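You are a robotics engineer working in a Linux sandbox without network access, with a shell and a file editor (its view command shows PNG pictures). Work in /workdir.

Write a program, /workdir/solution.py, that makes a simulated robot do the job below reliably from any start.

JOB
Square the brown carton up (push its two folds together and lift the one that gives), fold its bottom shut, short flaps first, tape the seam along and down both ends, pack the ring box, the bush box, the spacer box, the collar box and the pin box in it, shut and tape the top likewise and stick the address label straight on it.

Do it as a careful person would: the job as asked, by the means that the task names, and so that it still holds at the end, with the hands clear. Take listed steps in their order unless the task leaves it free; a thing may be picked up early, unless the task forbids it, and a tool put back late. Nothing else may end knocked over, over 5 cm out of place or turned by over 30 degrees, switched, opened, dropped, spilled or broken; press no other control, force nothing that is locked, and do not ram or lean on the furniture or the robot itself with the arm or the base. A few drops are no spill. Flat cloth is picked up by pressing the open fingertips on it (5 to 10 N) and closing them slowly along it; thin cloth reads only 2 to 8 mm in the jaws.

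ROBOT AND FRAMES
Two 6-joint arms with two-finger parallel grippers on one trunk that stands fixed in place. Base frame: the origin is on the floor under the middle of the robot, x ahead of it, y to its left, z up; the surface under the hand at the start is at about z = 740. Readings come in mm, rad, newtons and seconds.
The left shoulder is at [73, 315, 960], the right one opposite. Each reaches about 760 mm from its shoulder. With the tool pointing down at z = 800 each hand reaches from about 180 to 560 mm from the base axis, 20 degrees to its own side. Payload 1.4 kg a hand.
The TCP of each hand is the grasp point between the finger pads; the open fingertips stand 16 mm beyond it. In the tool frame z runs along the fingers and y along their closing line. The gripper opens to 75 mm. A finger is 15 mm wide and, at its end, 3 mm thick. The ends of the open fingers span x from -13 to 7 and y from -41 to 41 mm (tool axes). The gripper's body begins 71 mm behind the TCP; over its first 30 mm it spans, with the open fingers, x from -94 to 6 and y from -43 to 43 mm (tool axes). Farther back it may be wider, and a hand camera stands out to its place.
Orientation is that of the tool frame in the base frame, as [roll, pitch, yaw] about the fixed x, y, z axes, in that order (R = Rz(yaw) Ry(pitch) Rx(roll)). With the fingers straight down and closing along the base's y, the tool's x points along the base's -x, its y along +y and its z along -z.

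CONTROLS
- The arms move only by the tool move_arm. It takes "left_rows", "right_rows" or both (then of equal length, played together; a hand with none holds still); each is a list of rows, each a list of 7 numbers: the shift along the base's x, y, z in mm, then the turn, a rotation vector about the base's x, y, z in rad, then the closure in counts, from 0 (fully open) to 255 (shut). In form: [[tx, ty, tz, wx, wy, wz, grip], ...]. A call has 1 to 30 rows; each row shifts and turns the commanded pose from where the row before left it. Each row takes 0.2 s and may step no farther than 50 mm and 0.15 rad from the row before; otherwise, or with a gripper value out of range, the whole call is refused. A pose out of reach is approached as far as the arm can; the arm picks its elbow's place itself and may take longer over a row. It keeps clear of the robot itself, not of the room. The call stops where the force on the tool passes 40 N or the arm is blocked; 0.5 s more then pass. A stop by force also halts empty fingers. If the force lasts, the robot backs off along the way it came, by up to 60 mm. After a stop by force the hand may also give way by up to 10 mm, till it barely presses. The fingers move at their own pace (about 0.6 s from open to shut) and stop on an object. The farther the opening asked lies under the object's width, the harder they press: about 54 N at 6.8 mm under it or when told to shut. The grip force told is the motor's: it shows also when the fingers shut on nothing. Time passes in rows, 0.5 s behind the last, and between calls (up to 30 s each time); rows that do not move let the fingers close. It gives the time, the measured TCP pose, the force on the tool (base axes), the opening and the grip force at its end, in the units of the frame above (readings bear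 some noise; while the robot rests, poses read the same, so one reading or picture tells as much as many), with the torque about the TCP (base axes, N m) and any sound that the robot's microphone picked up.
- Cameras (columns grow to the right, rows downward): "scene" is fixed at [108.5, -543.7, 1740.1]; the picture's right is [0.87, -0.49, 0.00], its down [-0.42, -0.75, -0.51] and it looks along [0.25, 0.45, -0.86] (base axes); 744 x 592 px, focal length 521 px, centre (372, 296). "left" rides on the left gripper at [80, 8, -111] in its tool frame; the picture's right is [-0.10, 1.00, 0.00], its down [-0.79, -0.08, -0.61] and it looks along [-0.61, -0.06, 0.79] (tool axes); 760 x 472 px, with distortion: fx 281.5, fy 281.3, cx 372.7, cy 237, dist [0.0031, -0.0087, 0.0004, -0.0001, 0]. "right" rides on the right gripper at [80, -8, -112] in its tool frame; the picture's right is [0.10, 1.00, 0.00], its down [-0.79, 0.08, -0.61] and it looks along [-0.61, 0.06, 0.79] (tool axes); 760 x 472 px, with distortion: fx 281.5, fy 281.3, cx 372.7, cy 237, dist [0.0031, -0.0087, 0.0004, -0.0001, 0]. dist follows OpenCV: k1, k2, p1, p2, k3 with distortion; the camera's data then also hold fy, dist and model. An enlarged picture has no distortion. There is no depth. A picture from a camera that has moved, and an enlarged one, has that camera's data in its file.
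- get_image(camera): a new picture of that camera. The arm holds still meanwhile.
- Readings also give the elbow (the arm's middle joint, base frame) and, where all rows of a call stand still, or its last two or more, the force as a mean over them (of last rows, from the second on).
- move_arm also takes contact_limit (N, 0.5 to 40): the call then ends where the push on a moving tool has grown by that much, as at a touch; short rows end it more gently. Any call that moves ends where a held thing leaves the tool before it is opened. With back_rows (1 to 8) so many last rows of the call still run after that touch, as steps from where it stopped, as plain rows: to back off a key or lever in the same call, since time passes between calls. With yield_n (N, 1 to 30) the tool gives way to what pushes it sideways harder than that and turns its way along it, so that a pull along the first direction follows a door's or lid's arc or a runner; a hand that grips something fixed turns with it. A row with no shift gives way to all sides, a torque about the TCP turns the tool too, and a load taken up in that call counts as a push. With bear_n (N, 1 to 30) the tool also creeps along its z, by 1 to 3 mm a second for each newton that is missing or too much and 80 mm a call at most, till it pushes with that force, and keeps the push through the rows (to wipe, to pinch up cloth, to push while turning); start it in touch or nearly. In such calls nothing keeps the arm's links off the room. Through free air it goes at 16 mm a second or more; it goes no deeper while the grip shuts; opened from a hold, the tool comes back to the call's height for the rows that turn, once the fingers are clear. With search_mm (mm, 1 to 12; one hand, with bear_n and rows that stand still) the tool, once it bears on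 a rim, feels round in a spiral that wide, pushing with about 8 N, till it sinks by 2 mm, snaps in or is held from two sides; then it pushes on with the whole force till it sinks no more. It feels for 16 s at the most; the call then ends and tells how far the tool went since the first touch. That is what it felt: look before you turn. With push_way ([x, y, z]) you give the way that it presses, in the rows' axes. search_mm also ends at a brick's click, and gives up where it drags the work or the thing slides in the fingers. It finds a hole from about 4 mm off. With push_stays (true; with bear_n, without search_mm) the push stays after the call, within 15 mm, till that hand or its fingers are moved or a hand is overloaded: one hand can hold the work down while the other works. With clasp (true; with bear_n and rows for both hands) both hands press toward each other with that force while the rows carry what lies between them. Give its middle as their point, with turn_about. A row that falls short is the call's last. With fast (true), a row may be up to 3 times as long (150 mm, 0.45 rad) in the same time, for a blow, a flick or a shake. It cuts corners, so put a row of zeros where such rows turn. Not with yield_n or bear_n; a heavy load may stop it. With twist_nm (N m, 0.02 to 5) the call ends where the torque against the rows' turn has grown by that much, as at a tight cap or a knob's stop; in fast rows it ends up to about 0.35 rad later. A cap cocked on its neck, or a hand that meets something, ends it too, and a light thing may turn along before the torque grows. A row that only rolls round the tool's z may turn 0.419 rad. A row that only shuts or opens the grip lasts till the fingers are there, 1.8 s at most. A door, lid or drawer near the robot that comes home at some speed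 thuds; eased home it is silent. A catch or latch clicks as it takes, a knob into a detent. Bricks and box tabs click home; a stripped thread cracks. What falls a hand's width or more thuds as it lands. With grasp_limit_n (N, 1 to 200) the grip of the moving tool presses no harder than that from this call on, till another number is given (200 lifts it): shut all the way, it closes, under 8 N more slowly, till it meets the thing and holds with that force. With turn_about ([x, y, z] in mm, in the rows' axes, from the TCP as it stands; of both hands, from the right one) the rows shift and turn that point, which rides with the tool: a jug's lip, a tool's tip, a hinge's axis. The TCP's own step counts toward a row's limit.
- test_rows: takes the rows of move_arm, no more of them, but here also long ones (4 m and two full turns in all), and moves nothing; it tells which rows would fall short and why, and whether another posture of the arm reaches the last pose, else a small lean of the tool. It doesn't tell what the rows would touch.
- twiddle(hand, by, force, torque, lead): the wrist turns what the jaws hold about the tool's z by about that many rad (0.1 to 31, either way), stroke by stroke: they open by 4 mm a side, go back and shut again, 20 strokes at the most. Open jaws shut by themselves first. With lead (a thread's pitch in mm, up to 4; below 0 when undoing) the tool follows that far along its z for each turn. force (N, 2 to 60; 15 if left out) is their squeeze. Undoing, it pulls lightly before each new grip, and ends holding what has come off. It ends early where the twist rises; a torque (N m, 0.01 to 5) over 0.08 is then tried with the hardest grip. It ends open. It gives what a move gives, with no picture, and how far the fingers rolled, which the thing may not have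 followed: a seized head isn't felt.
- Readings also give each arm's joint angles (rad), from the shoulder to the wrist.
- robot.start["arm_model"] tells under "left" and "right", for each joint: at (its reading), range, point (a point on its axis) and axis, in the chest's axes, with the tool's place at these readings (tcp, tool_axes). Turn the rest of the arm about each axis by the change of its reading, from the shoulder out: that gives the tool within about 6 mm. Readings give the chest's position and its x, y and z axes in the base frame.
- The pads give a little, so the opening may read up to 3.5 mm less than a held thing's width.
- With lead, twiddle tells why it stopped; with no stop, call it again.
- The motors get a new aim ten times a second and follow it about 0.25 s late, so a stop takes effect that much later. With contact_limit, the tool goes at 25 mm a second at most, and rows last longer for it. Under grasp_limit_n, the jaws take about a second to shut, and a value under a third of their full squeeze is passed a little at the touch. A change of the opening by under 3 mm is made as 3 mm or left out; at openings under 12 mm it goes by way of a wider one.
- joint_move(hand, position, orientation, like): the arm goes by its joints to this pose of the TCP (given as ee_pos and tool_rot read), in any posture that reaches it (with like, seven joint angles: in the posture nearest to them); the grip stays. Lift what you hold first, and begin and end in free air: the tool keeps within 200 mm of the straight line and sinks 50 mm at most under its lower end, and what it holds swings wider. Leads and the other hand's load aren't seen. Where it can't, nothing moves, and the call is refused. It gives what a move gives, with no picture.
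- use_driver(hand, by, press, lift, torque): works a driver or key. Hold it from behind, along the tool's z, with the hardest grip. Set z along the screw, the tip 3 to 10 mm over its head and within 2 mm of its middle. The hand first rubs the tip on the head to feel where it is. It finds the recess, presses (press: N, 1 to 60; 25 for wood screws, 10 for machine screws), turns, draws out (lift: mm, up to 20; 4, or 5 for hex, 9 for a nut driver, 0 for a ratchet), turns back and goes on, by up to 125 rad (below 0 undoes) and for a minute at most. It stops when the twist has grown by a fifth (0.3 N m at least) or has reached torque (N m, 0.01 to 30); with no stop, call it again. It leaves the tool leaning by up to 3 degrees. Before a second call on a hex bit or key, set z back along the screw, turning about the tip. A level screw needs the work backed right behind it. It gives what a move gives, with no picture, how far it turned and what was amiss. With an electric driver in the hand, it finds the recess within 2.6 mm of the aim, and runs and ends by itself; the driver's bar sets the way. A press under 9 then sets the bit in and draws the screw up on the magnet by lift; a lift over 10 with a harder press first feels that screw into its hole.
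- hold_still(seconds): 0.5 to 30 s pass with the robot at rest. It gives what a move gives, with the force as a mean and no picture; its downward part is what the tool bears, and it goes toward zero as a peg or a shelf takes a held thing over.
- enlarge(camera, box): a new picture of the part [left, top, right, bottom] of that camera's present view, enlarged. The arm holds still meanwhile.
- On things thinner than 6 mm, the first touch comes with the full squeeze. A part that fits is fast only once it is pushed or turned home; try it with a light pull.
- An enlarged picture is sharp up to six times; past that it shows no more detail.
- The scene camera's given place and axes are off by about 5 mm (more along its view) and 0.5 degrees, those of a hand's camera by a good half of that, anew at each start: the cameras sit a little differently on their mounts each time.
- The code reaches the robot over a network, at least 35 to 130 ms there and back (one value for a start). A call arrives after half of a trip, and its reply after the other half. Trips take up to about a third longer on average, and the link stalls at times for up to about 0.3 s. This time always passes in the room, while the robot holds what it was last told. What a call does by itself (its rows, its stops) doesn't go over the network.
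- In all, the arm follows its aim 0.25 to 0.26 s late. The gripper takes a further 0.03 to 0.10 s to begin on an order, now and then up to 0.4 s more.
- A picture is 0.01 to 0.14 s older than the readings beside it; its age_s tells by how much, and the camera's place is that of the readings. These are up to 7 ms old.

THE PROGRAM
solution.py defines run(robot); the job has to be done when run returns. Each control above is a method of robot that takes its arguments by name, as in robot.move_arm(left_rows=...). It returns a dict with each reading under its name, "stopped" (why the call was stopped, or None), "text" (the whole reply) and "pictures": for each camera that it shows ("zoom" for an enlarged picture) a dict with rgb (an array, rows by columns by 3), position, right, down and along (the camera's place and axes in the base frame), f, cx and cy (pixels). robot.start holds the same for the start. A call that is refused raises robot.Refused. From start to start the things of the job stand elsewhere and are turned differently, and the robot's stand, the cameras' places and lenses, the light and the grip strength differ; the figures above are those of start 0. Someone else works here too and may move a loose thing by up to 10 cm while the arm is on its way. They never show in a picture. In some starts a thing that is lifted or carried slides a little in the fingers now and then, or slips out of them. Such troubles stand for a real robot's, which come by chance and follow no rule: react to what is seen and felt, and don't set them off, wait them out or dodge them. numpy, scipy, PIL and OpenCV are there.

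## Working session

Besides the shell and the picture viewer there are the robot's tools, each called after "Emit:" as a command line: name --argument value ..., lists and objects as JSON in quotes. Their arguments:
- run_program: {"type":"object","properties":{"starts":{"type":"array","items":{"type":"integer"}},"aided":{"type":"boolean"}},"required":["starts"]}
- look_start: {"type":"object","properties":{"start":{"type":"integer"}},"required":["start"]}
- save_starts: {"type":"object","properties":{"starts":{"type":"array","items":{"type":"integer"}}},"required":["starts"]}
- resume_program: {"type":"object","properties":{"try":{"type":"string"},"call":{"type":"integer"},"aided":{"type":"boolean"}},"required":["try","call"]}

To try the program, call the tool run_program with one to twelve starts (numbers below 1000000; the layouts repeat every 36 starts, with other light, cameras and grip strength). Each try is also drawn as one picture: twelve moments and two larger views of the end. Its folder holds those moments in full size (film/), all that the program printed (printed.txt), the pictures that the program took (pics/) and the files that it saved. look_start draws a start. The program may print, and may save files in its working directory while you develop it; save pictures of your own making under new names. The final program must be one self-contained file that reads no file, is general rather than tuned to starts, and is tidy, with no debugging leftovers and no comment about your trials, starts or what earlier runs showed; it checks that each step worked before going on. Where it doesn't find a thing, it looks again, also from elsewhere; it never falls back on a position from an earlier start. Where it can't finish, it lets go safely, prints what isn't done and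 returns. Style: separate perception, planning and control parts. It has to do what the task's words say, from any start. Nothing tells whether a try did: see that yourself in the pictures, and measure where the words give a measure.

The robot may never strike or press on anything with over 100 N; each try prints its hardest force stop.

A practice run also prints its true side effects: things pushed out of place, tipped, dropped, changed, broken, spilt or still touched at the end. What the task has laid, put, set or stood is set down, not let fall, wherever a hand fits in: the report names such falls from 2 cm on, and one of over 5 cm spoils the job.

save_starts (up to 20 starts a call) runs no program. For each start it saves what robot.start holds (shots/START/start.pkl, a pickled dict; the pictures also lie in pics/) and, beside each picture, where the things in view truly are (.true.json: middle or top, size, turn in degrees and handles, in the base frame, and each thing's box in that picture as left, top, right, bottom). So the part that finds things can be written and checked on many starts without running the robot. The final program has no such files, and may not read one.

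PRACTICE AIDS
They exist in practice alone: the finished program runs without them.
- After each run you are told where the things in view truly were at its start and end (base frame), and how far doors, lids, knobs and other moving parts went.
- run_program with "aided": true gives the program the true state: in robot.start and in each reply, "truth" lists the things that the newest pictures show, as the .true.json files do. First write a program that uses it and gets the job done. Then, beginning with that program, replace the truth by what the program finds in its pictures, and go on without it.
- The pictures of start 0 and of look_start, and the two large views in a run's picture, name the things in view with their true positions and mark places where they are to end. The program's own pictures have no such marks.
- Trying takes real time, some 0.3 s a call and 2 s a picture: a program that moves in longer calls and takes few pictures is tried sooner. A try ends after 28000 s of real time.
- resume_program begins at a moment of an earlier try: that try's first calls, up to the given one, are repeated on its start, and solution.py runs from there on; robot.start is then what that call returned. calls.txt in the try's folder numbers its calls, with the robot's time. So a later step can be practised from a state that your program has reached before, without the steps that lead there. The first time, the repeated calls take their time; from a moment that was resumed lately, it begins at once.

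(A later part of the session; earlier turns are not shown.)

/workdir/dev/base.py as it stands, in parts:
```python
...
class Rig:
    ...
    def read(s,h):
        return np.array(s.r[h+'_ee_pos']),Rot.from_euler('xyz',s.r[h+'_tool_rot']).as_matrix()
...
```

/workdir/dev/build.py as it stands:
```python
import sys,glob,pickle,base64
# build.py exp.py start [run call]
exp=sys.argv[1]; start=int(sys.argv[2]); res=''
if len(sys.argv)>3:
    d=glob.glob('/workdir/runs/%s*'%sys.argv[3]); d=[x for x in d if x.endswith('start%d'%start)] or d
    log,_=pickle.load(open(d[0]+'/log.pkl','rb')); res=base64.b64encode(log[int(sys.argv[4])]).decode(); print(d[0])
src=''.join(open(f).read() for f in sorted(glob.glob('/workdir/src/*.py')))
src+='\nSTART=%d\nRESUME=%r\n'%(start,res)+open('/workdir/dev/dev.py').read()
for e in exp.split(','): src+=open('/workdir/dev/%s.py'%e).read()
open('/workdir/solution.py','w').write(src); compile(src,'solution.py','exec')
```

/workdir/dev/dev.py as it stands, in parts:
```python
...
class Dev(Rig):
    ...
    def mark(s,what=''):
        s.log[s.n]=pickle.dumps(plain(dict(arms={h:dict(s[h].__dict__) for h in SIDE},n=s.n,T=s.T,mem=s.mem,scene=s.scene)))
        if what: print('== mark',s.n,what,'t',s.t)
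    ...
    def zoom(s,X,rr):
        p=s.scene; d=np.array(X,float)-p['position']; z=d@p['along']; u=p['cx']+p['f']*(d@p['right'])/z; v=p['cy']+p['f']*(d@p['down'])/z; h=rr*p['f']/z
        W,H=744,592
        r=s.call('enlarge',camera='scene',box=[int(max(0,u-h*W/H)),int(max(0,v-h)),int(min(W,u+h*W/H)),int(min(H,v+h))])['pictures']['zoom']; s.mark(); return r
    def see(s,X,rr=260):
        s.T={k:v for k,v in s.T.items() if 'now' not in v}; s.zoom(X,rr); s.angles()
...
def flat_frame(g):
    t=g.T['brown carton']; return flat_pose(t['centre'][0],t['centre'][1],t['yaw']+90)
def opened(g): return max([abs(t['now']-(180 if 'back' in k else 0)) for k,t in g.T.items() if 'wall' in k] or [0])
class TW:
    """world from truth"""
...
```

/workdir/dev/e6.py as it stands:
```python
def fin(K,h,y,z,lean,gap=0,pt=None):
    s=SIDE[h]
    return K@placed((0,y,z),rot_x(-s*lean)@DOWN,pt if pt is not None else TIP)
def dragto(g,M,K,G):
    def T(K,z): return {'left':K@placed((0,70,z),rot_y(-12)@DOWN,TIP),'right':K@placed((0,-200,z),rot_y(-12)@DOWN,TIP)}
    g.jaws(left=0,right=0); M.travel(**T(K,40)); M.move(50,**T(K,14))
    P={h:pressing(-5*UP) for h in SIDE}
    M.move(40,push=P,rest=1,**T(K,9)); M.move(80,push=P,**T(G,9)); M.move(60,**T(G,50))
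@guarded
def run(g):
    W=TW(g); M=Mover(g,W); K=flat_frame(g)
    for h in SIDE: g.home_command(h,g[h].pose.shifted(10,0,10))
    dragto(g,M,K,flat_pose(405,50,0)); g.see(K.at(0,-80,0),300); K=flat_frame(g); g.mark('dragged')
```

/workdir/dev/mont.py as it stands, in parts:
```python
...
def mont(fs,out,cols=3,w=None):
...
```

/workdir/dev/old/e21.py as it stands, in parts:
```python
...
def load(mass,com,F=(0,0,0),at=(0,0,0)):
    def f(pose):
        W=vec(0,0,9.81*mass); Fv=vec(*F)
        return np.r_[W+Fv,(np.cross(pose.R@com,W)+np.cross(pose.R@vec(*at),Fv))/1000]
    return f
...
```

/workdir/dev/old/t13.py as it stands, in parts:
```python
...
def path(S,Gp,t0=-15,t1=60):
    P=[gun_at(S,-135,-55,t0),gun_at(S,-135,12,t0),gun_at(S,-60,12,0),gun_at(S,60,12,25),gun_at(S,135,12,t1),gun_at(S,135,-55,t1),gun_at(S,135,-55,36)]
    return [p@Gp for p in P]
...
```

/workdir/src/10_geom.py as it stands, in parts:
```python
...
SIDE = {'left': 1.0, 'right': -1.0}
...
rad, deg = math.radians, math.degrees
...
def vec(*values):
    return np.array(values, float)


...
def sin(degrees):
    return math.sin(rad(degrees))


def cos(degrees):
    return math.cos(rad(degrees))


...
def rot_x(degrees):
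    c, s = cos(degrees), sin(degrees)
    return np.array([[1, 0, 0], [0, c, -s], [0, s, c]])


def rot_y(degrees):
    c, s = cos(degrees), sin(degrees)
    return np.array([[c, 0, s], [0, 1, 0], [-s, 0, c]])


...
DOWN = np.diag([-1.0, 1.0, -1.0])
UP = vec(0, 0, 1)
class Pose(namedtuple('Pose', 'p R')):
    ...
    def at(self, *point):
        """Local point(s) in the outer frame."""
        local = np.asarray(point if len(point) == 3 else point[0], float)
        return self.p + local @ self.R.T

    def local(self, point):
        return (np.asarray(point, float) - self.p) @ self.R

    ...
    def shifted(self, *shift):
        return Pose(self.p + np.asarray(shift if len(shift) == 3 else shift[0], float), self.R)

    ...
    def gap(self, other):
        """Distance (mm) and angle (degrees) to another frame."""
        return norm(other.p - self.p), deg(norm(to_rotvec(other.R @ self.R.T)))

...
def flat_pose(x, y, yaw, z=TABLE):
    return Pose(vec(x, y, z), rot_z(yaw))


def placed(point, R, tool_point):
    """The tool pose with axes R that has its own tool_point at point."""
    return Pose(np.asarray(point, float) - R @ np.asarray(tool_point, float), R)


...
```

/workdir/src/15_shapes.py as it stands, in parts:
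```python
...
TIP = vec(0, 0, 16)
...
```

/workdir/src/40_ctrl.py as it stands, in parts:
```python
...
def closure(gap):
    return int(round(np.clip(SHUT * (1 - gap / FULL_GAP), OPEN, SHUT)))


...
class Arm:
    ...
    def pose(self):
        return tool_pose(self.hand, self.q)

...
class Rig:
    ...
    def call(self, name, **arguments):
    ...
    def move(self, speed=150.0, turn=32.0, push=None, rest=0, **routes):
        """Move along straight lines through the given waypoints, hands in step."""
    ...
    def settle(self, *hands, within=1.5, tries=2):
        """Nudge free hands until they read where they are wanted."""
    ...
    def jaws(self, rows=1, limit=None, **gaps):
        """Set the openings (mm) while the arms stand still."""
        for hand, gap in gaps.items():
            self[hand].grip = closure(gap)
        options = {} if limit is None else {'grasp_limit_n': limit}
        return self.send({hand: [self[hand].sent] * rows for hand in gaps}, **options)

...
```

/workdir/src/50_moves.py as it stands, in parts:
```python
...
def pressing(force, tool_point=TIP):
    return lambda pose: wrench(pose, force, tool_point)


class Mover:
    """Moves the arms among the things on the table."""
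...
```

View /workdir/view/m.png

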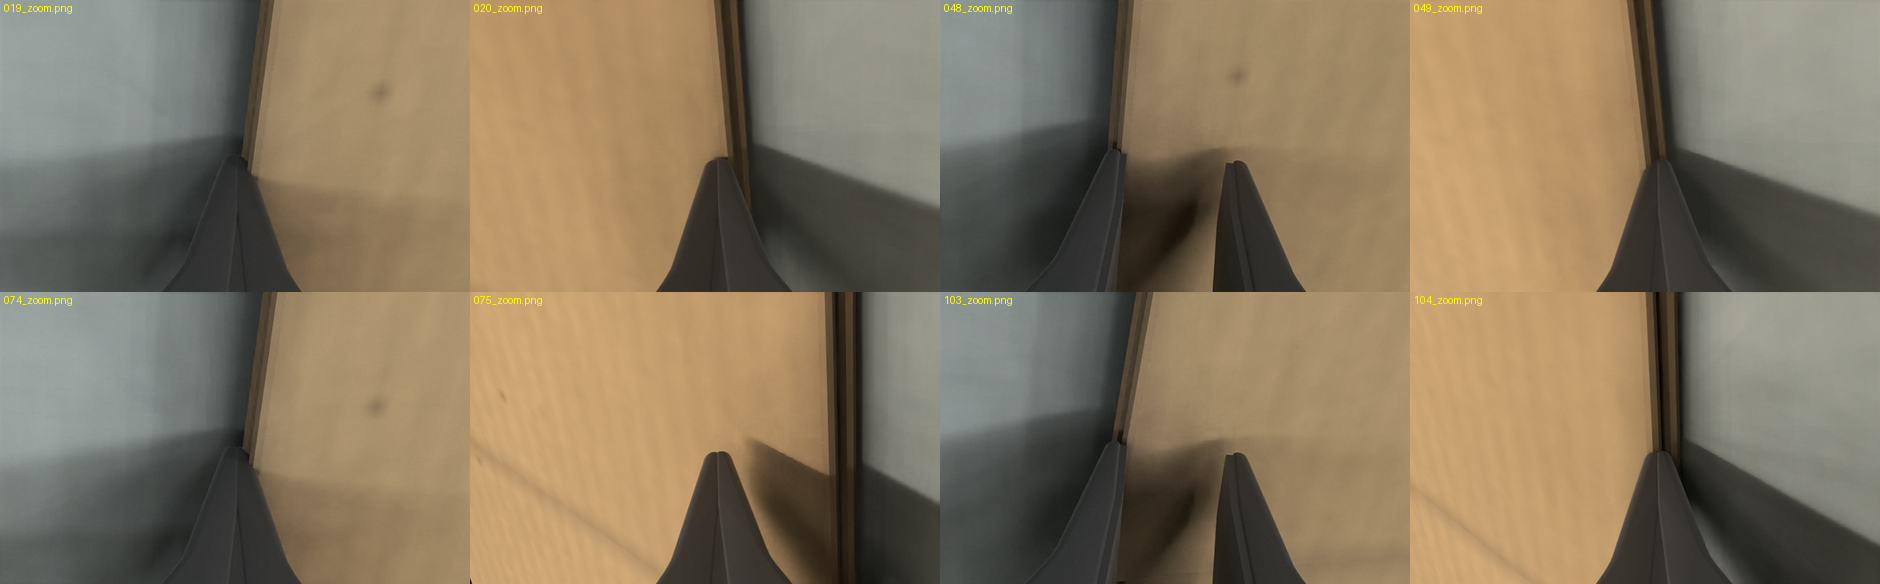

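```bash
cd /workdir && cat > dev/e7.py <<'E'
def fin(K,h,y,z,lean,pt):
    return K@placed((0,y,z),rot_x(-SIDE[h]*lean)@DOWN,pt)
def trial(g,M,K,bl,gap,b,lg=0):
    L=lambda y,z=0: fin(K,'left',y,z,bl,(0,3 if not lg else lg/2+3,16))
    R=lambda y,z: fin(K,'right',y+gap*cos(b),z,b,(0,gap/2,16))
    g.jaws(left=lg,right=gap)
    y0=-290-gap/3
    M.move(left=L(150,30),right=R(y0,45)); 
    M.move(50,left=L(150,3),right=R(y0,19)); g.settle(*SIDE)
    P=lambda F,z,dl=2,dr=0:{'left':pressing(K.R@vec(0,-F,-dl-F*z/410)),'right':pressing(K.R@vec(0,F,F*z/410-dr))}
    M.move(30,push=P(0,0,2.5,2),rest=1,left=L(146,-1),right=R(y0,12))
    M.move(40,push=P(0,0,2.5,2),left=L(128,-1),right=R(y0,12))
    M.move(30,push=P(8,0,2.5,2),rest=2,left=L(124,-1),right=R(-290,12))
    print('touch',K.local(g['left'].pose.at(TIP)),K.local(g['right'].pose.at(TIP)),g['right'].opening)
    for F in (9,12,15,18,21,24,27):
        M.move(40,push=P(F,25,2.5),rest=2,left=L(124,-1),right=R(-289,35))
        g.T={k:v for k,v in g.T.items() if 'now' not in v}; g.zoom(K.at(0,-80,0),300); t=g.T['brown carton']['tilt']
        if opened(g)>4 or t<1: break
    print('RESULT',(bl,gap,b,lg),'F',F,'opened',opened(g),'tilt',t,K.local(g['left'].pose.at(TIP)),K.local(g['right'].pose.at(TIP)),g['left'].force,g['right'].force)
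    M.move(40,push=P(4,0),left=L(124),right=R(-290,14))
    M.move(40,left=L(140,3),right=R(-298,15)); M.move(left=L(140,30),right=R(-300,45)); g.zoom(K.at(0,-80,0),300)
def dragto(g,M,K,G):
    def T(K,z): return {'left':K@placed((0,70,z),rot_y(-12)@DOWN,TIP),'right':K@placed((0,-200,z),rot_y(-12)@DOWN,TIP)}
    g.jaws(left=0,right=0); M.move(**T(K,40)); M.move(50,**T(K,14))
    P={h:pressing(-5*UP) for h in SIDE}
    M.move(40,push=P,rest=1,**T(K,9)); M.move(80,push=P,**T(G,9)); M.move(60,**T(G,50)); g.zoom(K.at(0,-80,0),300)
@guarded
def run(g):
    W=TW(g); M=Mover(g,W); G=flat_pose(400,15,0)
    for a in ((35,14,20),(20,14,20),(50,14,20),(35,14,28),(35,20,10),(35,12,14),(35,14,45),(10,14,20)):
        K=flat_frame(g)
        if K.gap(G)[0]>25 or K.gap(G)[1]>5: dragto(g,M,K,G)
        trial(g,M,flat_frame(g),*a); g.mark()
E
python3 dev/build.py e7 6 056 9
```

```text
/workdir/runs/056_start6
```

Emit:
resume_program --try "056_start6" --call 9 --aided true

```text
start 6: the program ran to its end; ended at 175 s after 146 calls; force stops 0; side effects: none; picture: runs/057_start6/film.png
truly, at the start (base frame, mm): brown carton middle [502.0, 14.0, 742.0], turned -88.0 degrees; ring box middle [533.0, 234.0, 760.0], turned -174.0 degrees; brown carton inside top [457.0, 13.0, 828.0], turned -88.0 degrees; bush box middle [364.0, 417.0, 757.0], turned -82.0 degrees; spacer box middle [357.0, 302.0, 755.0], turned 174.0 degrees; collar box middle [513.0, 358.0, 756.0], turned 44.0 degrees; pin box middle [321.0, -524.0, 754.0], turned 103.0 degrees; address label middle [632.0, 310.0, 815.0], turned -103.0 degrees; red tape gun middle [484.0, -373.0, 769.0], turned -3.0 degrees; brown carton right bottom flap middle [417.0, -193.0, 745.0], turned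 to -0.0 degrees (shut 90.0, open 0.0); brown carton back bottom flap middle [412.0, -158.0, 752.0], turned to 0.0 degrees (shut 90.0, open 0.0); delivery note pad middle [530.0, 470.0, 746.0], turned -93.0 degrees; twine spool middle [610.0, -570.0, 785.0], turned -90.0 degrees; brown carton back wall middle [506.0, -156.0, 752.0], turned to 178.0 degrees (shut 90.0, open 0.0); brown carton right top flap middle [597.0, -188.0, 745.0], turned to -0.0 degrees (shut 90.0, open 0.0)
truly, at the end (base frame, mm): brown carton middle [405.0, 3.0, 742.0], turned -91.0 degrees; ring box middle [533.0, 234.0, 760.0], turned -174.0 degrees; brown carton inside top [360.0, 4.0, 828.0], turned -91.0 degrees; bush box middle [364.0, 417.0, 757.0], turned -82.0 degrees; spacer box middle [357.0, 302.0, 755.0], turned 174.0 degrees; collar box middle [513.0, 358.0, 756.0], turned 44.0 degrees; address label middle [632.0, 310.0, 815.0], turned -103.0 degrees; brown carton right wall middle [399.0, -202.0, 745.0], turned to 2.0 degrees (shut 90.0, open 0.0); brown carton left wall middle [405.0, 38.0, 749.0], turned to 2.0 degrees (shut 90.0, open 0.0); brown carton back wall middle [400.0, -167.0, 752.0], turned to 178.0 degrees (shut 90.0, open 0.0); brown carton left bottom flap middle [316.0, 40.0, 749.0], turned to 0.0 degrees (shut 90.0, open 0.0); brown carton right bottom flap middle [309.0, -200.0, 745.0], turned to 0.0 degrees (shut 90.0, open 0.0); brown carton left top flap middle [495.0, 36.0, 749.0], turned to 0.0 degrees (shut 90.0, open 0.0); red tape gun middle [496.0, -382.0, 769.0], turned -8.0 degrees; brown carton back top flap middle [494.0, -169.0, 752.0], turned to 0.0 degrees (shut 90.0, open 0.0); brown carton back bottom flap middle [306.0, -165.0, 752.0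], turned to 0.0 degrees (shut 90.0, open 0.0)
truly, parts that move: brown carton right bottom flap turns from 90 (shut) to 0 (open) degrees: -0 at the start, -0 to -0 on the way, 0 at the end; brown carton back bottom flap turns from 90 (shut) to 0 (open) degrees: 0 at the start, 0 to 0 on the way, 0 at the end; brown carton back wall turns from 90 (shut) to 0 (open) degrees: 178 at the start, 168.9 to 178 on the way, 178 at the end; brown carton right top flap turns from 90 (shut) to 0 (open) degrees: -0 at the start, -0 to -0 on the way, 0 at the end; brown carton left wall turns from 90 (shut) to 0 (open) degrees: 2 at the start, 2 to 11.1 on the way, 2 at the end; brown carton left bottom flap turns from 90 (shut) to 0 (open) degrees: 0 at the start, 0 to 0 on the way, 0 at the end; brown carton back top flap turns from 90 (shut) to 0 (open) degrees: 0 at the start, 0 to 0 on the way, 0 at the end; brown carton left top flap turns from 90 (shut) to 0 (open) degrees: 0 at the start, 0 to 0 on the way, 0 at the end
touch [-3.1 97.9  7.8] [  -5.1 -248.1   16.3] 14.0
RESULT (35, 14, 20, 0) F 9 opened 2.0 tilt 0 [-0.6 99.2  9.1] [  -2.7 -247.3   44.2] [-2.5 -0.6 -1.8] [ 0.7 -0.9 -5. ]
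touch [ -0.3 117.4   0. ] [  -1.5 -280.1    7.8] 14.6
RESULT (20, 14, 20, 0) F 18 opened 11.1 tilt 0 [ -0.8 116.6  -0.1] [  -0.5 -274.2   36.1] [ 3.4 11.7 -1. ] [  5.2 -14.5  -1.1]
touch [ -0.2 121.3  -1.4] [   0.1 -277.3    8.6] 14.5
RESULT (50, 14, 20, 0) F 15 opened 11.1 tilt 0 [ -1.6 120.1  -1.3] [  -1.6 -273.5   36.1] [ 0.9  9.5 -1.8] [  3.5 -10.4  -2.5]
touch [ -2.7 118.8  -2.6] [  -0.7 -280.2    7.2] 14.5
RESULT (35, 14, 28, 0) F 15 opened 10.800000000000011 tilt 0 [ -2.4 117.9  -1.3] [  -2.4 -275.8   35.1] [-1.7 10.  -2.5] [  3.8 -11.   -2.9]
touch [ -0.8 120.5  -2.4] [  -1.2 -273.8    9.4] 20.6
RESULT (35, 20, 10, 0) F 12 opened 2.0 tilt 0 [-6.7 95.6  9.9] [  -0.9 -233.5   43.6] [ 3.5  1.1 -1.9] [-3.6 -1.2 -2.1]
touch [-2.  97.8 10.3] [  -2.2 -247.5   14.9] 12.0
RESULT (35, 12, 14, 0) F 9 opened 2.0 tilt 0 [ -2.5 100.    9.7] [  -5.6 -245.3   40. ] [ 4.4 -0.1 -2.4] [-0.5  0.3 -3.8]
touch [-3.3 96.2  9.6] [   6.1 -263.8   26.2] 13.7
RESULT (35, 14, 45, 0) F 9 opened 2.0 tilt 0 [-3.5 98.1  9.7] [  -9.8 -256.    44.3] [ 0.3 -1.4 -2.6] [ 4.  -2.  -3.7]
touch [ -2.8 117.8  -0.9] [   1.3 -280.1    7.8] 14.6
RESULT (10, 14, 20, 0) F 21 opened 11.0 tilt 0 [  4.3 113.5  -0.6] [  -0.4 -275.3   35.8] [ 1.1 15.2 -1.3] [  2.1 -17.1  -1.4]
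```

```bash
cd /workdir && cat > dev/e9.py <<'E'
def stop_pose(K,y,z=-1.0): return K@placed((0,y,z),rot_x(-48)@DOWN,(0,3,16))
def straddle(K,th,gap,dy=0,dz=0):
    lean=np.interp(th,[8,25,80,135],[25,40,38,22])
    return K@placed((0,-120-170*cos(th)+dy+gap*cos(lean),7.4+170*sin(th)+dz),rot_x(lean)@DOWN,(0,gap/2,16))
def dragto(g,M,K,G):
    def T(K,z): return {'left':K@placed((0,70,z),rot_y(-12)@DOWN,TIP),'right':K@placed((0,-200,z),rot_y(-12)@DOWN,TIP)}
    g.jaws(left=0,right=0); M.move(**T(K,40)); M.move(50,**T(K,14))
    P={h:pressing(-5*UP) for h in SIDE}
    M.move(40,push=P,rest=1,**T(K,9)); M.move(80,push=P,**T(G,9)); M.move(60,**T(G,50)); g.zoom(K.at(0,-80,0),300)
def where(g,K): 
    l=K.local(g['left'].pose.at(0,3,16)); r=K.local(g['right'].pose.at(0,g['right'].opening/2,16)); print('   tips',l,r,'span %.1f'%(l[1]-r[1])); return l,r
def crack(g,M,K):
    gap=16; g.jaws(left=0,right=gap)
    def P(F,up=0,dl=2.5): return {'left':pressing(K.R@vec(0,-F,-dl-max(up,0))),'right':pressing(K.R@vec(0,F,up))}
    M.move(left=stop_pose(K,146,30),right=straddle(K,2,gap,-7,30)); 
    M.move(50,left=stop_pose(K,146,4),right=straddle(K,2,gap,-7,6)); g.settle(*SIDE)
    M.move(30,push=P(0,-2,2),rest=1,left=stop_pose(K,144),right=straddle(K,2,gap,-7,-1)); where(g,K)
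    M.move(35,push=P(0,-2,2),left=stop_pose(K,106),right=straddle(K,2,gap,12,-1)); l,r=where(g,K)
    K=K.shifted(K.R[:,1]*(l[1]-121))
    M.move(30,push=P(8,-2),rest=2,left=stop_pose(K,121),right=straddle(K,2,gap,0,-1)); l,r=where(g,K)
    M.move(40,push=P(12,1),left=stop_pose(K,121),right=straddle(K,9,gap,0,-1)); l,r=where(g,K)
    for F in (17,23):
        M.move(40,push=P(F,F/12),rest=2,left=stop_pose(K,121),right=straddle(K,10,gap,0,-1)); l,r=where(g,K)
    M.move(40,push=P(7,.6),rest=1,left=stop_pose(K,121),right=straddle(K,12,gap,0,-1)); l,r=where(g,K)
    M.move(60,push=P(5.5,0),left=stop_pose(K,121),right=[straddle(K,t,gap,0,-1) for t in (20,30,40)]); l,r=where(g,K); g.see(K.at(0,-80,60))
    return K
def overbend(g,M,K,top):
    def P(F,up=0,dl=2.5): return {'left':pressing(K.R@vec(0,-F,-dl)),'right':pressing(K.R@vec(0,F,up))}
    gap=26; g['right'].grip=closure(gap)
    M.move(70,push=P(5,-1),left=stop_pose(K,121),right=[straddle(K,t,gap,0,-1) for t in np.linspace(45,90,7)]); where(g,K); g.see(K.at(0,-80,60))
    M.move(50,push=P(4.5,-3),left=stop_pose(K,122),right=[straddle(K,t,gap,0,-1) for t in np.linspace(95,108,3)]); where(g,K); g.see(K.at(0,-80,60))
    for ts in (np.linspace(110,122,4),np.linspace(125,top,4)):
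        M.move(40,push={'right':pressing(K.R@vec(0,2,-7))},left=[stop_pose(K,122+max(0,78*math.tan(rad(t-90))-24),3) for t in ts],right=[straddle(K,t,gap,0,-1) for t in ts]); where(g,K); g.see(K.at(0,-40,60))
    g.mark('bent')
    M.move(60,left=stop_pose(K,210,30),right=[straddle(K,t,gap,-2,2) for t in np.linspace(top-5,95,5)]); where(g,K); g.see(K.at(0,-40,60))
    M.move(60,right=[straddle(K,85,gap,-10,15),straddle(K,80,gap,-40,45)]); g.see(K.at(0,-40,60)); g.call('hold_still',seconds=5); g.see(K.at(0,-40,60))
@guarded
def run(g):
    W=TW(g); M=Mover(g,W); G=flat_pose(400,15,0)
    dragto(g,M,flat_frame(g),G); g.mark('dragged')
    K=crack(g,M,flat_frame(g)); g.mem['K']=K; g.mark('cracked')
    if opened(g)>20: overbend(g,M,K,138)
E
python3 dev/build.py e9 6 056 9
```

```text
/workdir/runs/056_start6
```

Emit:
resume_program --try "056_start6" --call 9 --aided true

```text
start 6: the program ran to its end; ended at 61 s after 34 calls; force stops 0; side effects: none; picture: runs/058_start6/film.png
truly, at the start (base frame, mm): brown carton middle [502.0, 14.0, 742.0], turned -88.0 degrees; ring box middle [533.0, 234.0, 760.0], turned -174.0 degrees; brown carton inside top [457.0, 13.0, 828.0], turned -88.0 degrees; bush box middle [364.0, 417.0, 757.0], turned -82.0 degrees; spacer box middle [357.0, 302.0, 755.0], turned 174.0 degrees; collar box middle [513.0, 358.0, 756.0], turned 44.0 degrees; pin box middle [321.0, -524.0, 754.0], turned 103.0 degrees; address label middle [632.0, 310.0, 815.0], turned -103.0 degrees; red tape gun middle [484.0, -373.0, 769.0], turned -3.0 degrees; brown carton right bottom flap middle [417.0, -193.0, 745.0], turned to -0.0 degrees (shut 90.0, open 0.0); brown carton back bottom flap middle [412.0, -158.0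, 752.0], turned to 0.0 degrees (shut 90.0, open 0.0); delivery note pad middle [530.0, 470.0, 746.0], turned -93.0 degrees; twine spool middle [610.0, -570.0, 785.0], turned -90.0 degrees; brown carton back wall middle [506.0, -156.0, 752.0], turned to 178.0 degrees (shut 90.0, open 0.0); brown carton right top flap middle [597.0, -188.0, 745.0], turned to -0.0 degrees (shut 90.0, open 0.0)
truly, at the end (base frame, mm): brown carton middle [405.0, 31.0, 742.0], turned -91.0 degrees; ring box middle [533.0, 234.0, 760.0], turned -174.0 degrees; brown carton inside top [360.0, 32.0, 828.0], turned -91.0 degrees; bush box middle [364.0, 417.0, 757.0], turned -82.0 degrees; spacer box middle [357.0, 302.0, 755.0], turned 174.0 degrees; collar box middle [513.0, 358.0, 756.0], turned 44.0 degrees; pin box middle [321.0, -524.0, 754.0], turned 103.0 degrees; address label middle [632.0, 310.0, 815.0], turned -103.0 degrees; brown carton left wall middle [406.0, 141.0, 828.0], turned to 81.9 degrees (shut 90.0, open 0.0); brown carton left bottom flap middle [316.0, 142.0, 828.0], turned to 0.0 degrees (shut 90.0, open 0.0); brown carton left top flap middle [496.0, 139.0, 828.0], turned to 1.3 degrees (shut 90.0, open 0.0); brown carton right wall middle [403.0, -102.0, 828.0], turned to 81.9 degrees (shut 90.0, open 0.0); brown carton back wall middle [404.0, 7.0, 914.0], turned to 98.1 degrees (shut 90.0, open 0.0); brown carton right top flap middle [493.0, -104.0, 827.0], turned to -0.0 degrees (shut 90.0, open 0.0); brown carton right bottom flap middle [313.0, -101.0, 827.0], turned to 0.0 degrees (shut 90.0, open 0.0); brown carton back top flap middle [498.0, 6.0, 914.0], turned to -0.2 degrees (shut 90.0, open 0.0)
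truly, parts that move: brown carton right bottom flap turns from 90 (shut) to 0 (open) degrees: -0 at the start, -0 to -0 on the way, 0 at the end; brown carton back bottom flap turns from 90 (shut) to 0 (open) degrees: 0 at the start, 0 to 0 on the way, 0 at the end; brown carton back wall turns from 90 (shut) to 0 (open) degrees: 178 at the start, 45 to 178 on the way, 98.1 at the end; brown carton right top flap turns from 90 (shut) to 0 (open) degrees: -0 at the start, -0 to -0 on the way, -0 at the end; brown carton left wall turns from 90 (shut) to 0 (open) degrees: 2 at the start, 2 to 135 on the way, 81.9 at the end; brown carton left bottom flap turns from 90 (shut) to 0 (open) degrees: 0 at the start, 0 to 0 on the way, 0 at the end; brown carton front bottom flap turns from 90 (shut) to 0 (open) degrees: 0.1 at the start, 0.1 to 0.1 on the way, 0.1 at the end; brown carton left top flap turns from 90 (shut) to 0 (open) degrees: 0 at the start, 0 to 3.8 on the way, 1.3 at the end
== mark 16 dragged t 20.8
   tips [ -0.7 144.9  -6. ] [   1.3 -282.6   10.1] span 427.5
   tips [ -0.4 123.7  -4.8] [   1.4 -271.8    8.3] span 395.5
   tips [ -0.6 121.   -4.7] [  -0.3 -272.5    9.7] span 393.5
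   tips [ -0.7 120.6  -4.6] [  -0.1 -269.4   36.2] span 390.0
   tips [ -0.4 120.   -3.4] [  -1.6 -265.    42.4] span 385.0
   tips [ -0.9 119.3  -3.2] [  -2.1 -263.7   42.8] span 383.0
   tips [  0.1 122.2  -4.5] [  -0.9 -268.    44.8] span 390.2
   tips [  1.  125.7  -4.5] [   2.4 -240.8  114.6] span 366.5
   #29 bb=0 lb=0 rb=0 bt=0 lt=0 rt=-0 bw=147 lw=33 [405.0, 35.0, 746.0] [240.0, 101.0, 4.0] -90.0 2
== mark 29 cracked t 39.7
   tips [ -1.5 121.5  -4.7] [ -1.  -84.8 186.7] span 206.3
   #31 bb=0 lb=0 rb=0 lt=0 rt=-0 bw=85 lw=95 rw=95 [403.0, 30.0, 743.0] [240.0, 101.0, 4.0] -90.0 1
   tips [ -0.9 120.2  -3. ] [ -1.3 -33.7 172.7] span 153.9
   #33 bb=0 lb=0 rb=0 lt=4 rt=-0 bw=66 lw=114 rw=114 [403.0, 27.0, 744.0] [240.0, 101.0, 4.0] -90.0 1
   tips [ -1.7 148.1  -0.1] [ -2.5  -4.6 138.9] span 152.7
   #35 bb=0 lb=0 rb=0 lt=2 rt=-0 bw=47 lw=133 rw=133 [402.0, 7.0, 744.0] [240.0, 101.0, 4.0] -91.0 1
   tips [ -1.8 187.2  -2. ] [  1.3  28.  130.1] span 159.1
   #37 bb=0 lb=0 rb=0 lt=2 rt=-0 bw=45 lw=135 rw=135 [405.0, 32.0, 742.0] [240.0, 101.0, 4.0] -91.0 0
== mark 37 bent t 49.0
   tips [  0.2 211.3  27.3] [ -0.2 -86.8 177.4] span 298.2
   #39 bb=0 lb=0 rb=0 lt=1 rt=-0 bw=85 lw=95 rw=95 [404.0, 31.0, 742.0] [240.0, 101.0, 4.0] -91.0 0
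   #41 lb=0 rb=0 bt=-0 lt=1 rt=-0 bw=98 lw=82 rw=82 [405.0, 31.0, 742.0] [240.0, 101.0, 4.0] -91.0 0
   #43 lb=0 rb=0 bt=-0 lt=1 rt=-0 bw=98 lw=82 rw=82 [405.0, 31.0, 742.0] [240.0, 101.0, 4.0] -91.0 0
```

```bash
cd /workdir && python3 - <<'E'
a=open('dev/e9.py').read().split('@guarded')[0]
a+='''@guarded
def run(g):
    W=TW(g); M=Mover(g,W); K=flat_frame(g); gap=26
    g.call('hold_still',seconds=8)
    M.move(60,left=stop_pose(K,210,30),right=[straddle(K,t,gap,-2,2) for t in np.linspace(130,100,5)]); where(g,K)
    M.move(60,right=[straddle(K,90,gap,-10,20),straddle(K,85,gap,-40,45)]); g.see(K.at(0,-40,60)); g.call('hold_still',seconds=25); g.see(K.at(0,-40,60))
'''
open('dev/e10.py','w').write(a)
E
python3 dev/build.py e10 6 058 37; cat dev/ba.py dev/ba2.py dev/lib.py; cat dev/old/e5.py dev/old/e6.py; ls runs/006_start13/pics
```

```text
/workdir/runs/058_start6
exec(open('/workdir/dev/rect.py').read())
import sys
from scipy.optimize import least_squares
from scipy.sparse import lil_matrix
run=sys.argv[1]
L=pickle.load(open(run+'/log.pkl','rb'))
ent=[e for e in L if e['what'].startswith('pic')]
fs=sorted(f for f in glob.glob(run+'/pics/*.png') if '/000_' not in f)
views=[]
for e,f in zip(ent,fs):
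    cam=e['what'][4:]; assert cam in f
    p=loadpic(f); p['cam']=cam; p['f_']=f
    if cam!='scene': p['q']=np.array(e['r'][cam+'_joint angles'])[[0,1,3,4,5,6]]; p['F']=e['r'][cam+'_force']
    elif any(v['cam']=='scene' for v in views): continue
    views.append(p)
for cam in SIDE:
    p=loadpic(run+f'/pics/000_{cam}.png'); p['cam']=cam; p['f_']='0'; p['q']=np.array(L[0]['r'][cam+'_joint angles'])[[0,1,3,4,5,6]]; views.append(p)
sift=cv2.SIFT_create(4000,contrastThreshold=0.012)
def und(p,uv):
    K=np.array([[p['f'],0,p['cx']],[0,p.get('fy',p['f']),p['cy']],[0,0,1]])
    return cv2.undistortPoints(uv.reshape(-1,1,2).astype(np.float64),K,np.array(p.get('dist',[0]*5),float)).reshape(-1,2)
for p in views:
    g=cv2.cvtColor(p['rgb'],cv2.COLOR_RGB2GRAY); m=np.full(g.shape,255,np.uint8)
    if p['cam']!='scene': cv2.fillPoly(m,[np.array([[130,472],[130,330],[290,185],[460,185],[620,330],[620,472]])],0)
    k,d=sift.detectAndCompute(g,m); p['uv']=np.array([x.pt for x in k])+0.25; p['d']=np.sqrt(d/(d.sum(1,keepdims=True)+1e-9)).astype(np.float32); p['xy']=und(p,p['uv'])
    p['R']=np.c_[p['right'],p['down'],p['along']]
    u,_,vt=np.linalg.svd(p['R']); p['R']=u@vt
bf=cv2.BFMatcher(); pairs=[]
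for i,a in enumerate(views):
    for j in range(i+1,len(views)):
        b=views[j]
        mm=[m for m,n in bf.knnMatch(a['d'],b['d'],k=2) if m.distance<0.72*n.distance]
        if len(mm)<12: continue
        ia=np.array([m.queryIdx for m in mm]); ib=np.array([m.trainIdx for m in mm])
        E,inl=cv2.findEssentialMat(a['xy'][ia],b['xy'][ib],np.eye(3),cv2.RANSAC,0.999,1.0/281)
        if inl is None or inl.sum()<12: continue
        inl=inl.ravel()>0; pairs.append((i,j,ia[inl],ib[inl]))
print(len(pairs),'pairs')
par={}
def find(x):
    while par.setdefault(x,x)!=x: par[x]=par[par[x]]; x=par[x]
    return x
for i,j,ia,ib in pairs:
    for x,y in zip(ia,ib): par[find((i,x))]=find((j,y))
tr={}
for x in list(par): tr.setdefault(find(x),[]).append(x)
tr=[t for t in tr.values() if len(t)>=3 and len({v for v,_ in t})==len(t)]
print(len(tr),'tracks')
for p in views: del p['rgb'],p['d']
pickle.dump((views,tr),open(run+'/tracks.pkl','wb'))
exec(open('/workdir/dev/rect.py').read())
import sys
from scipy.optimize import least_squares
np.set_printoptions(precision=2)
run=sys.argv[1]
views,tr=pickle.load(open(run+'/tracks.pkl','rb'))
vi=np.array([v for t in tr for v,_ in t]); ti=np.array([k for k,t in enumerate(tr) for _ in t]); xy=np.array([views[v]['xy'][x] for t in tr for v,x in t])
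ray=np.c_[xy,np.ones(len(xy))]; ray/=np.linalg.norm(ray,axis=1,keepdims=True)
W=np.ones(len(vi))
def resid(Rs,Cs):
    d=np.einsum('nij,nj->ni',Rs[vi],ray); c=Cs[vi]
    P=(np.eye(3)-d[:,:,None]*d[:,None,:])*W[:,None,None]
    A=np.zeros((len(tr),3,3)); b=np.zeros((len(tr),3)); np.add.at(A,ti,P); np.add.at(b,ti,np.einsum('nij,nj->ni',P,c))
    X=np.linalg.solve(A+1e-7*np.eye(3),b[...,None])[...,0]
    e=X[ti]-c; dist=np.linalg.norm(e,axis=1,keepdims=True)
    return np.cross(e/dist,d)*281,X,dist[:,0]
for p in views:
    if p['cam']!='scene':
        t,R=fk(p['cam'],p['q']); p['mR']=R.T@p['R']; p['mt']=R.T@(p['position']-t)
def poses(x,free):
    Rs=[];Cs=[]
    for k,p in enumerate(views):
        if p['cam']=='scene': Rs.append(rm(x[24:27])@p['R']); Cs.append(p['position']+x[27:30]*100); continue
        o=0 if p['cam']=='left' else 12
        dq=x[o:o+6]+(x[30+6*k:36+6*k] if free else 0)
        t,R=fk(p['cam'],p['q']+dq); Rs.append(R@rm(x[o+6:o+9])@p['mR']); Cs.append(t+R@(p['mt']+x[o+9:o+12]*100))
    return np.array(Rs),np.array(Cs)
pri=np.r_[[1/.05]*6,[1/.005]*3,[1/.03]*3]; pri=np.r_[pri,pri,[1/.009]*3,[1/.05]*3]*0.5
x=np.zeros(30)
for free,sc in ((0,8),(0,4),(1,3),(1,1),(1,.6),(1,.5)):
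    if free and len(x)==30: x=np.r_[x,np.zeros(6*len(views))]; pri=np.r_[pri,[0.5/.01]*6*len(views)]
    for _ in range(4):
        r,X,dist=resid(*poses(x,free)); e=np.linalg.norm(r,axis=1); w=1/(1+(e/sc)**2); W=w*(500/np.maximum(dist,200))**2+1e-6
    f=lambda x: np.r_[(resid(*poses(x,free))[0]*np.sqrt(w)[:,None]).ravel(),x*pri]
    x=least_squares(f,x,max_nfev=4).x
    r,X,dist=resid(*poses(x,free)); print(free,np.percentile(np.linalg.norm(r,axis=1),[25,50,75,90]))
    print(np.degrees(x[:9]),x[9:12]*100,np.degrees(x[12:21]),x[21:24]*100,np.degrees(x[24:27]),x[27:30]*100)
Rs,Cs=poses(x,1)
for cam in SIDE:
  for k,p in enumerate(views):
    if p['cam']==cam:
        o=0 if cam=='left' else 12; dq=x[o:o+6]+x[30+6*k:36+6*k]
        print(cam,(vi==k).sum(),np.round(np.degrees(p['q'])),'dq',np.degrees(dq),'tcp',fk(cam,p['q']+dq)[0]-fk(cam,p['q'])[0],'rot %.1f'%deg(np.linalg.norm(rv(Rs[k]@p['R'].T))))
pickle.dump((x,Rs,Cs,X),open(run+'/ba.pkl','wb'))
import glob
for _f in sorted(glob.glob('/workdir/src/*.py')): exec(compile(open(_f).read(),_f,'exec'))
START=None;RESUME=''
exec(open('/workdir/dev/dev.py').read())
def tip_pose(tip,R,off): return tip-R@np.array(off,float),R
def run(robot):
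    g=Rig(robot); c=np.array(g.T['brown carton']['centre']); yaw=rad(g.T['brown carton']['yaw']+90)
    Rc=Rz(yaw); c[2]=TABLE
    W=lambda x,y,z: c+Rc@V(x,y,z)
    RR=Rc@Rx(rad(20))@DOWN; oR=(-2,-38,16)
    RL=lambda lean: Rc@Rx(rad(-lean))@DOWN; oL=(-2,0,16)
    def both(l,r,step=40,**kw): return g.play({'left':g.line('left',*l,step=step),'right':g.line('right',*r,step=step)},**kw)
    both(tip_pose(W(0,140,110),RL(0),oL),tip_pose(W(0,-310,110),RR,oR),grip={'left':255,'right':0})
    both(tip_pose(W(0,140,-5),RL(0),oL),tip_pose(W(0,-310,-5),RR,oR),step=15)
    both(tip_pose(W(0,122,-3),RL(0),oL),tip_pose(W(0,-285,-3),RR,oR),step=6)
    g.shot('scene'); g.zoom(W(0,-80,60),260); g.angles()
    def at(th):
        t=rad(th); C=V(0,-120-170*math.cos(t),10+170*math.sin(t)); A=V(0,120,4); d=unit(A-C)
        pre=8*max(0,1-th/70)
        return tip_pose(W(0,122,-3),RL(max(0,th-55)),oL),tip_pose(W(*(C+d*pre+V(0,2,-12))),RR,oR)
    def arc(a,b):
        P=[at(t) for t in np.arange(a,b+0.1,4.0)]
        g.play({'left':[p[0] for p in P],'right':[p[1] for p in P]})
    arc(2,22); g.zoom(W(0,-80,60),260); g.angles()
    arc(26,58); g.zoom(W(0,-80,60),260); g.angles()
    arc(62,90); g.zoom(W(0,-80,60),260); g.angles()
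    g.go('right',g.cmd['right'][0]+Rc@V(0,-40,70),step=10); g.shot('scene'); g.zoom(W(0,-80,60),260); g.angles()
    robot.hold_still(seconds=5); g.shot('scene'); g.angles()
    g.save()
def run(robot):
    g=Rig(robot); rng=np.random.default_rng(2)
    g.play({h:g.jline(h,V(330,300*SIDE[h],980),Ry(-0.5)@DOWN) for h in SIDE},say=False)
    q0={h:ik(h,*g.cmd[h])[0] for h in SIDE}
    for k in range(22):
        tg={}
        for h,s in SIDE.items():
            while True:
                q=q0[h]+rng.uniform(-1,1,6)*V(.3,.5,.5,.5,.5,.8) if k%2==0 else ik(h,*g.cmd[h])[0]+rng.uniform(-1,1,6)*0.08
                p,R=fk(h,q)
                if ik(h,p,R)[1]>0.1 and 880<p[2]<1150 and 300<p[0]<520 and s*p[1]>150: break
            tg[h]=g.jline(h,p,R,step=25,turn=0.08)
        g.play(tg,say=False)
        if k%4==0: g.play({h:[g.cmd[h]]*3 for h in SIDE},say=False)
    g.save()
000_left.json
000_left.png
000_right.json
000_right.png
000_scene.json
000_scene.png
004_left.json
004_left.png
005_right.json
005_right.png
006_scene.json
006_scene.png
008_left.json
008_left.png
009_right.json
009_right.png
012_left.json
012_left.png
013_right.json
013_right.png
015_left.json
015_left.png
016_right.json
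016_right.png
019_left.json
019_left.png
020_right.json
020_right.png
022_left.json
022_left.png
023_right.json
023_right.png
024_scene.json
024_scene.png
026_left.json
026_left.png
027_right.json
027_right.png
029_left.json
029_left.png
030_right.json
030_right.png
033_left.json
033_left.png
034_right.json
034_right.png
036_left.json
036_left.png
037_right.json
037_right.png
039_left.json
039_left.png
040_right.json
040_right.png
041_scene.json
041_scene.png
043_left.json
043_left.png
044_right.json
044_right.png
047_left.json
047_left.png
048_right.json
048_right.png
050_left.json
050_left.png
051_right.json
051_right.png
```

Emit:
resume_program --try "058_start6" --call 37 --aided true

```text
start 6: the program ran to its end; ended at 89 s after 6 calls; force stops 0; side effects: none; picture: runs/059_start6/film.png
truly, at the start (base frame, mm): brown carton middle [502.0, 14.0, 742.0], turned -88.0 degrees; ring box middle [533.0, 234.0, 760.0], turned -174.0 degrees; brown carton inside top [457.0, 13.0, 828.0], turned -88.0 degrees; bush box middle [364.0, 417.0, 757.0], turned -82.0 degrees; spacer box middle [357.0, 302.0, 755.0], turned 174.0 degrees; collar box middle [513.0, 358.0, 756.0], turned 44.0 degrees; pin box middle [321.0, -524.0, 754.0], turned 103.0 degrees; address label middle [632.0, 310.0, 815.0], turned -103.0 degrees; red tape gun middle [484.0, -373.0, 769.0], turned -3.0 degrees; brown carton right bottom flap middle [417.0, -193.0, 745.0], turned to -0.0 degrees (shut 90.0, open 0.0); brown carton back bottom flap middle [412.0, -158.0, 752.0], turned to 0.0 degrees (shut 90.0, open 0.0); delivery note pad middle [530.0, 470.0, 746.0], turned -93.0 degrees; twine spool middle [610.0, -570.0, 785.0], turned -90.0 degrees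; brown carton back wall middle [506.0, -156.0, 752.0], turned to 178.0 degrees (shut 90.0, open 0.0); brown carton right top flap middle [597.0, -188.0, 745.0], turned to -0.0 degrees (shut 90.0, open 0.0)
truly, at the end (base frame, mm): brown carton middle [405.0, 32.0, 742.0], turned -91.0 degrees; ring box middle [533.0, 234.0, 760.0], turned -174.0 degrees; brown carton inside top [360.0, 33.0, 828.0], turned -91.0 degrees; spacer box middle [357.0, 302.0, 755.0], turned 174.0 degrees; collar box middle [513.0, 358.0, 756.0], turned 44.0 degrees; pin box middle [321.0, -524.0, 754.0], turned 103.0 degrees; address label middle [632.0, 310.0, 815.0], turned -103.0 degrees; brown carton left wall middle [407.0, 159.0, 828.0], turned to 92.9 degrees (shut 90.0, open 0.0); brown carton left top flap middle [497.0, 157.0, 829.0], turned to 1.3 degrees (shut 90.0, open 0.0); brown carton left bottom flap middle [317.0, 160.0, 828.0], turned to 0.0 degrees (shut 90.0, open 0.0); brown carton right wall middle [403.0, -85.0, 829.0], turned to 92.9 degrees (shut 90.0, open 0.0); brown carton right bottom flap middle [313.0, -84.0, 828.0], turned to 0.0 degrees (shut 90.0, open 0.0); brown carton right top flap middle [493.0, -86.0, 828.0], turned to -0.0 degrees (shut 90.0, open 0.0); brown carton back wall middle [405.0, 41.0, 915.0], turned to 87.1 degrees (shut 90.0, open 0.0); brown carton back bottom flap middle [311.0, 43.0, 915.0], turned to 0.0 degrees (shut 90.0, open 0.0); brown carton back top flap middle [499.0, 40.0, 915.0], turned to -0.2 degrees (shut 90.0, open 0.0)
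truly, parts that move: brown carton right bottom flap turns from 90 (shut) to 0 (open) degrees: -0 at the start, -0 to -0 on the way, 0 at the end; brown carton back bottom flap turns from 90 (shut) to 0 (open) degrees: 0 at the start, 0 to 0 on the way, 0 at the end; brown carton back wall turns from 90 (shut) to 0 (open) degrees: 178 at the start, 45 to 178 on the way, 87.1 at the end; brown carton right top flap turns from 90 (shut) to 0 (open) degrees: -0 at the start, -0 to -0 on the way, -0 at the end; brown carton left wall turns from 90 (shut) to 0 (open) degrees: 2 at the start, 2 to 135 on the way, 92.9 at the end; brown carton left bottom flap turns from 90 (shut) to 0 (open) degrees: 0 at the start, 0 to 0 on the way, 0 at the end; brown carton front bottom flap turns from 90 (shut) to 0 (open) degrees: 0.1 at the start, 0.1 to 0.4 on the way, 0.4 at the end; brown carton left top flap turns from 90 (shut) to 0 (open) degrees: 0 at the start, 0 to 3.8 on the way, 1.3 at the end
   tips [  0.3 211.9  27.7] [  1.  -66.1 182. ] span 278.1
   #41 bb=0 lb=0 rb=0 lt=1 rt=-0 bw=87 lw=93 rw=93 [405.0, 32.0, 742.0] [240.0, 101.0, 4.0] -91.0 0
   #43 bb=0 lb=0 rb=0 lt=1 rt=-0 bw=87 lw=93 rw=93 [405.0, 32.0, 742.0] [240.0, 101.0, 4.0] -91.0 0
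```

```bash
cd /workdir && ls shots/0 shots/0/pics && python3 - <<'E'
import sys,glob,json,pickle,numpy as np
sys.path.insert(0,'dev'); from mont import mont
mont(['shots/%d/pics/000_scene.png'%s for s in range(0,20)],'view/m.png',5,390)
for s in range(36):
    st=pickle.load(open('shots/%d/start.pkl'%s,'rb')); p=st['pictures']['scene']
    print(s,np.round(p['position']),np.round(p['along'],2),round(p['f']),np.round(st['left_ee_pos']),np.round(st['right_ee_pos']),round(st['pictures']['left']['f']))
print({k:(v if k!='rgb' else v.shape) for k,v in st['pictures']['left'].items()})
E
```

```text
shots/0:
pics
start.pkl

shots/0/pics:
000_left.json
000_left.png
000_left.true.json
000_right.json
000_right.png
000_right.true.json
000_scene.json
000_scene.png
000_scene.true.json
0 [ 108. -544. 1740.] [ 0.25  0.45 -0.86] 521 [253. 589. 958.] [ 298. -399.  981.] 282
1 [-345.  767. 1589.] [ 0.6  -0.51 -0.61] 813 [ 279.  281. 1021.] [270. -20. 959.] 282
2 [ 448.  818. 1456.] [-0.09 -0.76 -0.65] 694 [286. 171. 989.] [ 310. -118.  958.] 282
3 [ 222.  728. 1598.] [ 0.14 -0.6  -0.79] 656 [ 302.  258. 1022.] [ 301. -391.  955.] 282
4 [  24.  484. 1700.] [ 0.38 -0.34 -0.86] 595 [208. 510. 955.] [270. -46. 958.] 282
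5 [1.000e+00 5.930e+02 1.688e+03] [ 0.38 -0.37 -0.85] 629 [216. 612. 955.] [269.  25. 960.] 282
6 [  26.  161. 2211.] [ 0.28 -0.13 -0.95] 813 [229. 503. 989.] [ 288. -419.  954.] 282
7 [-279. 1260. 1835.] [ 0.43 -0.68 -0.6 ] 813 [ 304.  253. 1005.] [ 294. -407.  957.] 282
8 [-213. -364. 1671.] [ 0.46  0.35 -0.82] 537 [272. 362. 958.] [ 314. -352.  954.] 282
9 [ -60. 1197. 1179.] [ 0.35 -0.9  -0.27] 813 [348. 295. 957.] [271.  12. 960.] 282
10 [ -303. -1405.  1924.] [ 0.35  0.73 -0.59] 813 [325. 227. 957.] [264. -64. 990.] 282
11 [ 206. -556. 1641.] [ 0.18  0.49 -0.85] 617 [299. 259. 957.] [268. -32. 994.] 282
12 [  -48. -1178.  2116.] [ 0.27  0.65 -0.71] 813 [224. 607. 957.] [270. -30. 958.] 282
13 [ 181.  233. 1824.] [ 0.17 -0.08 -0.98] 612 [260. 299. 988.] [270.  -3. 959.] 282
14 [  56. -729. 1467.] [ 0.44  0.64 -0.63] 660 [262. 582. 957.] [268. -38. 959.] 282
15 [  83.  565. 1661.] [ 0.33 -0.48 -0.82] 629 [ 254.  477. 1023.] [ 314. -106.  959.] 282
16 [ -13.  880. 1804.] [ 0.31 -0.6  -0.74] 813 [263. 298. 984.] [269. -21. 958.] 282
17 [  86.  542. 1725.] [ 0.33 -0.36 -0.87] 587 [ 207.  517. 1007.] [270. -47. 958.] 282
18 [ 244. -821. 1442.] [ 0.2   0.74 -0.65] 586 [266. 580. 957.] [267. -50. 958.] 282
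19 [ 197. -539. 1673.] [ 0.22  0.49 -0.84] 492 [324. 343. 957.] [ 305. -383.  955.] 282
20 [ 107.  651. 1445.] [ 0.41 -0.6  -0.69] 702 [ 294.  157. 1025.] [320. -84. 958.] 282
21 [ -163. -1924.  2076.] [ 0.25  0.8  -0.54] 813 [326. 226. 957.] [ 259.  -79. 1005.] 282
22 [-291.  655. 1970.] [ 0.46 -0.43 -0.78] 813 [267. 578. 959.] [321. -87. 958.] 282
23 [ 213. -807. 1514.] [ 0.18  0.63 -0.76] 628 [ 344.  261. 1000.] [267. -61. 991.] 282
24 [ 116. -137. 1831.] [ 0.23  0.16 -0.96] 684 [351. 243. 957.] [ 292. -410.  951.] 282
25 [ 290.  702. 1650.] [ 0.17 -0.52 -0.83] 678 [184. 531. 988.] [268.  26. 959.] 282
26 [ 261. -594. 1712.] [ 0.14  0.48 -0.86] 518 [ 297.  304. 1006.] [ 302. -388.  956.] 282
27 [-178. 1369. 1865.] [ 0.35 -0.71 -0.61] 813 [ 253.  305. 1017.] [ 310. -368.  957.] 282
28 [  71.  519. 1733.] [ 0.35 -0.43 -0.83] 813 [ 202.  521. 1021.] [271. -30. 958.] 282
29 [-230. 1296. 1859.] [ 0.38 -0.7  -0.6 ] 813 [310. 247. 957.] [ 293. -410.  989.] 282
30 [-593.  883. 2046.] [ 0.51 -0.51 -0.69] 813 [291. 332. 957.] [269. -33. 960.] 282
31 [ 142.  771. 2000.] [ 0.26 -0.49 -0.83] 813 [ 224.  506. 1005.] [266. -63. 957.] 282
32 [ 375.  656. 1699.] [ 0.06 -0.45 -0.89] 594 [ 183.  523. 1002.] [ 308. -373.  959.] 282
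33 [ 240.  867. 1540.] [ 0.26 -0.65 -0.71] 668 [232. 599. 959.] [271.  -0. 959.] 282
34 [ 394. -867. 1533.] [ 0.03  0.7  -0.72] 489 [ 318.  236. 1006.] [270. -51. 958.] 282
35 [ 177. -591. 1624.] [ 0.16  0.58 -0.8 ] 503 [270. 342. 957.] [270.   0. 985.] 282
{'position': array([ 189.8,  349.6, 1069. ]), 'right': array([0.1127, 0.9935, 0.0136]), 'down': array([ 0.7846, -0.0974,  0.6122]), 'along': array([ 0.6096, -0.0583, -0.7906]), 'f': 281.5, 'cx': 372.7, 'cy': 237.0, 'fy': 281.3, 'dist': array([ 0.0031, -0.0087,  0.0004, -0.0001,  0.    ]), 'model': 'radial', 'age_s': 0.11, 'rgb': (472, 760, 3)}
```

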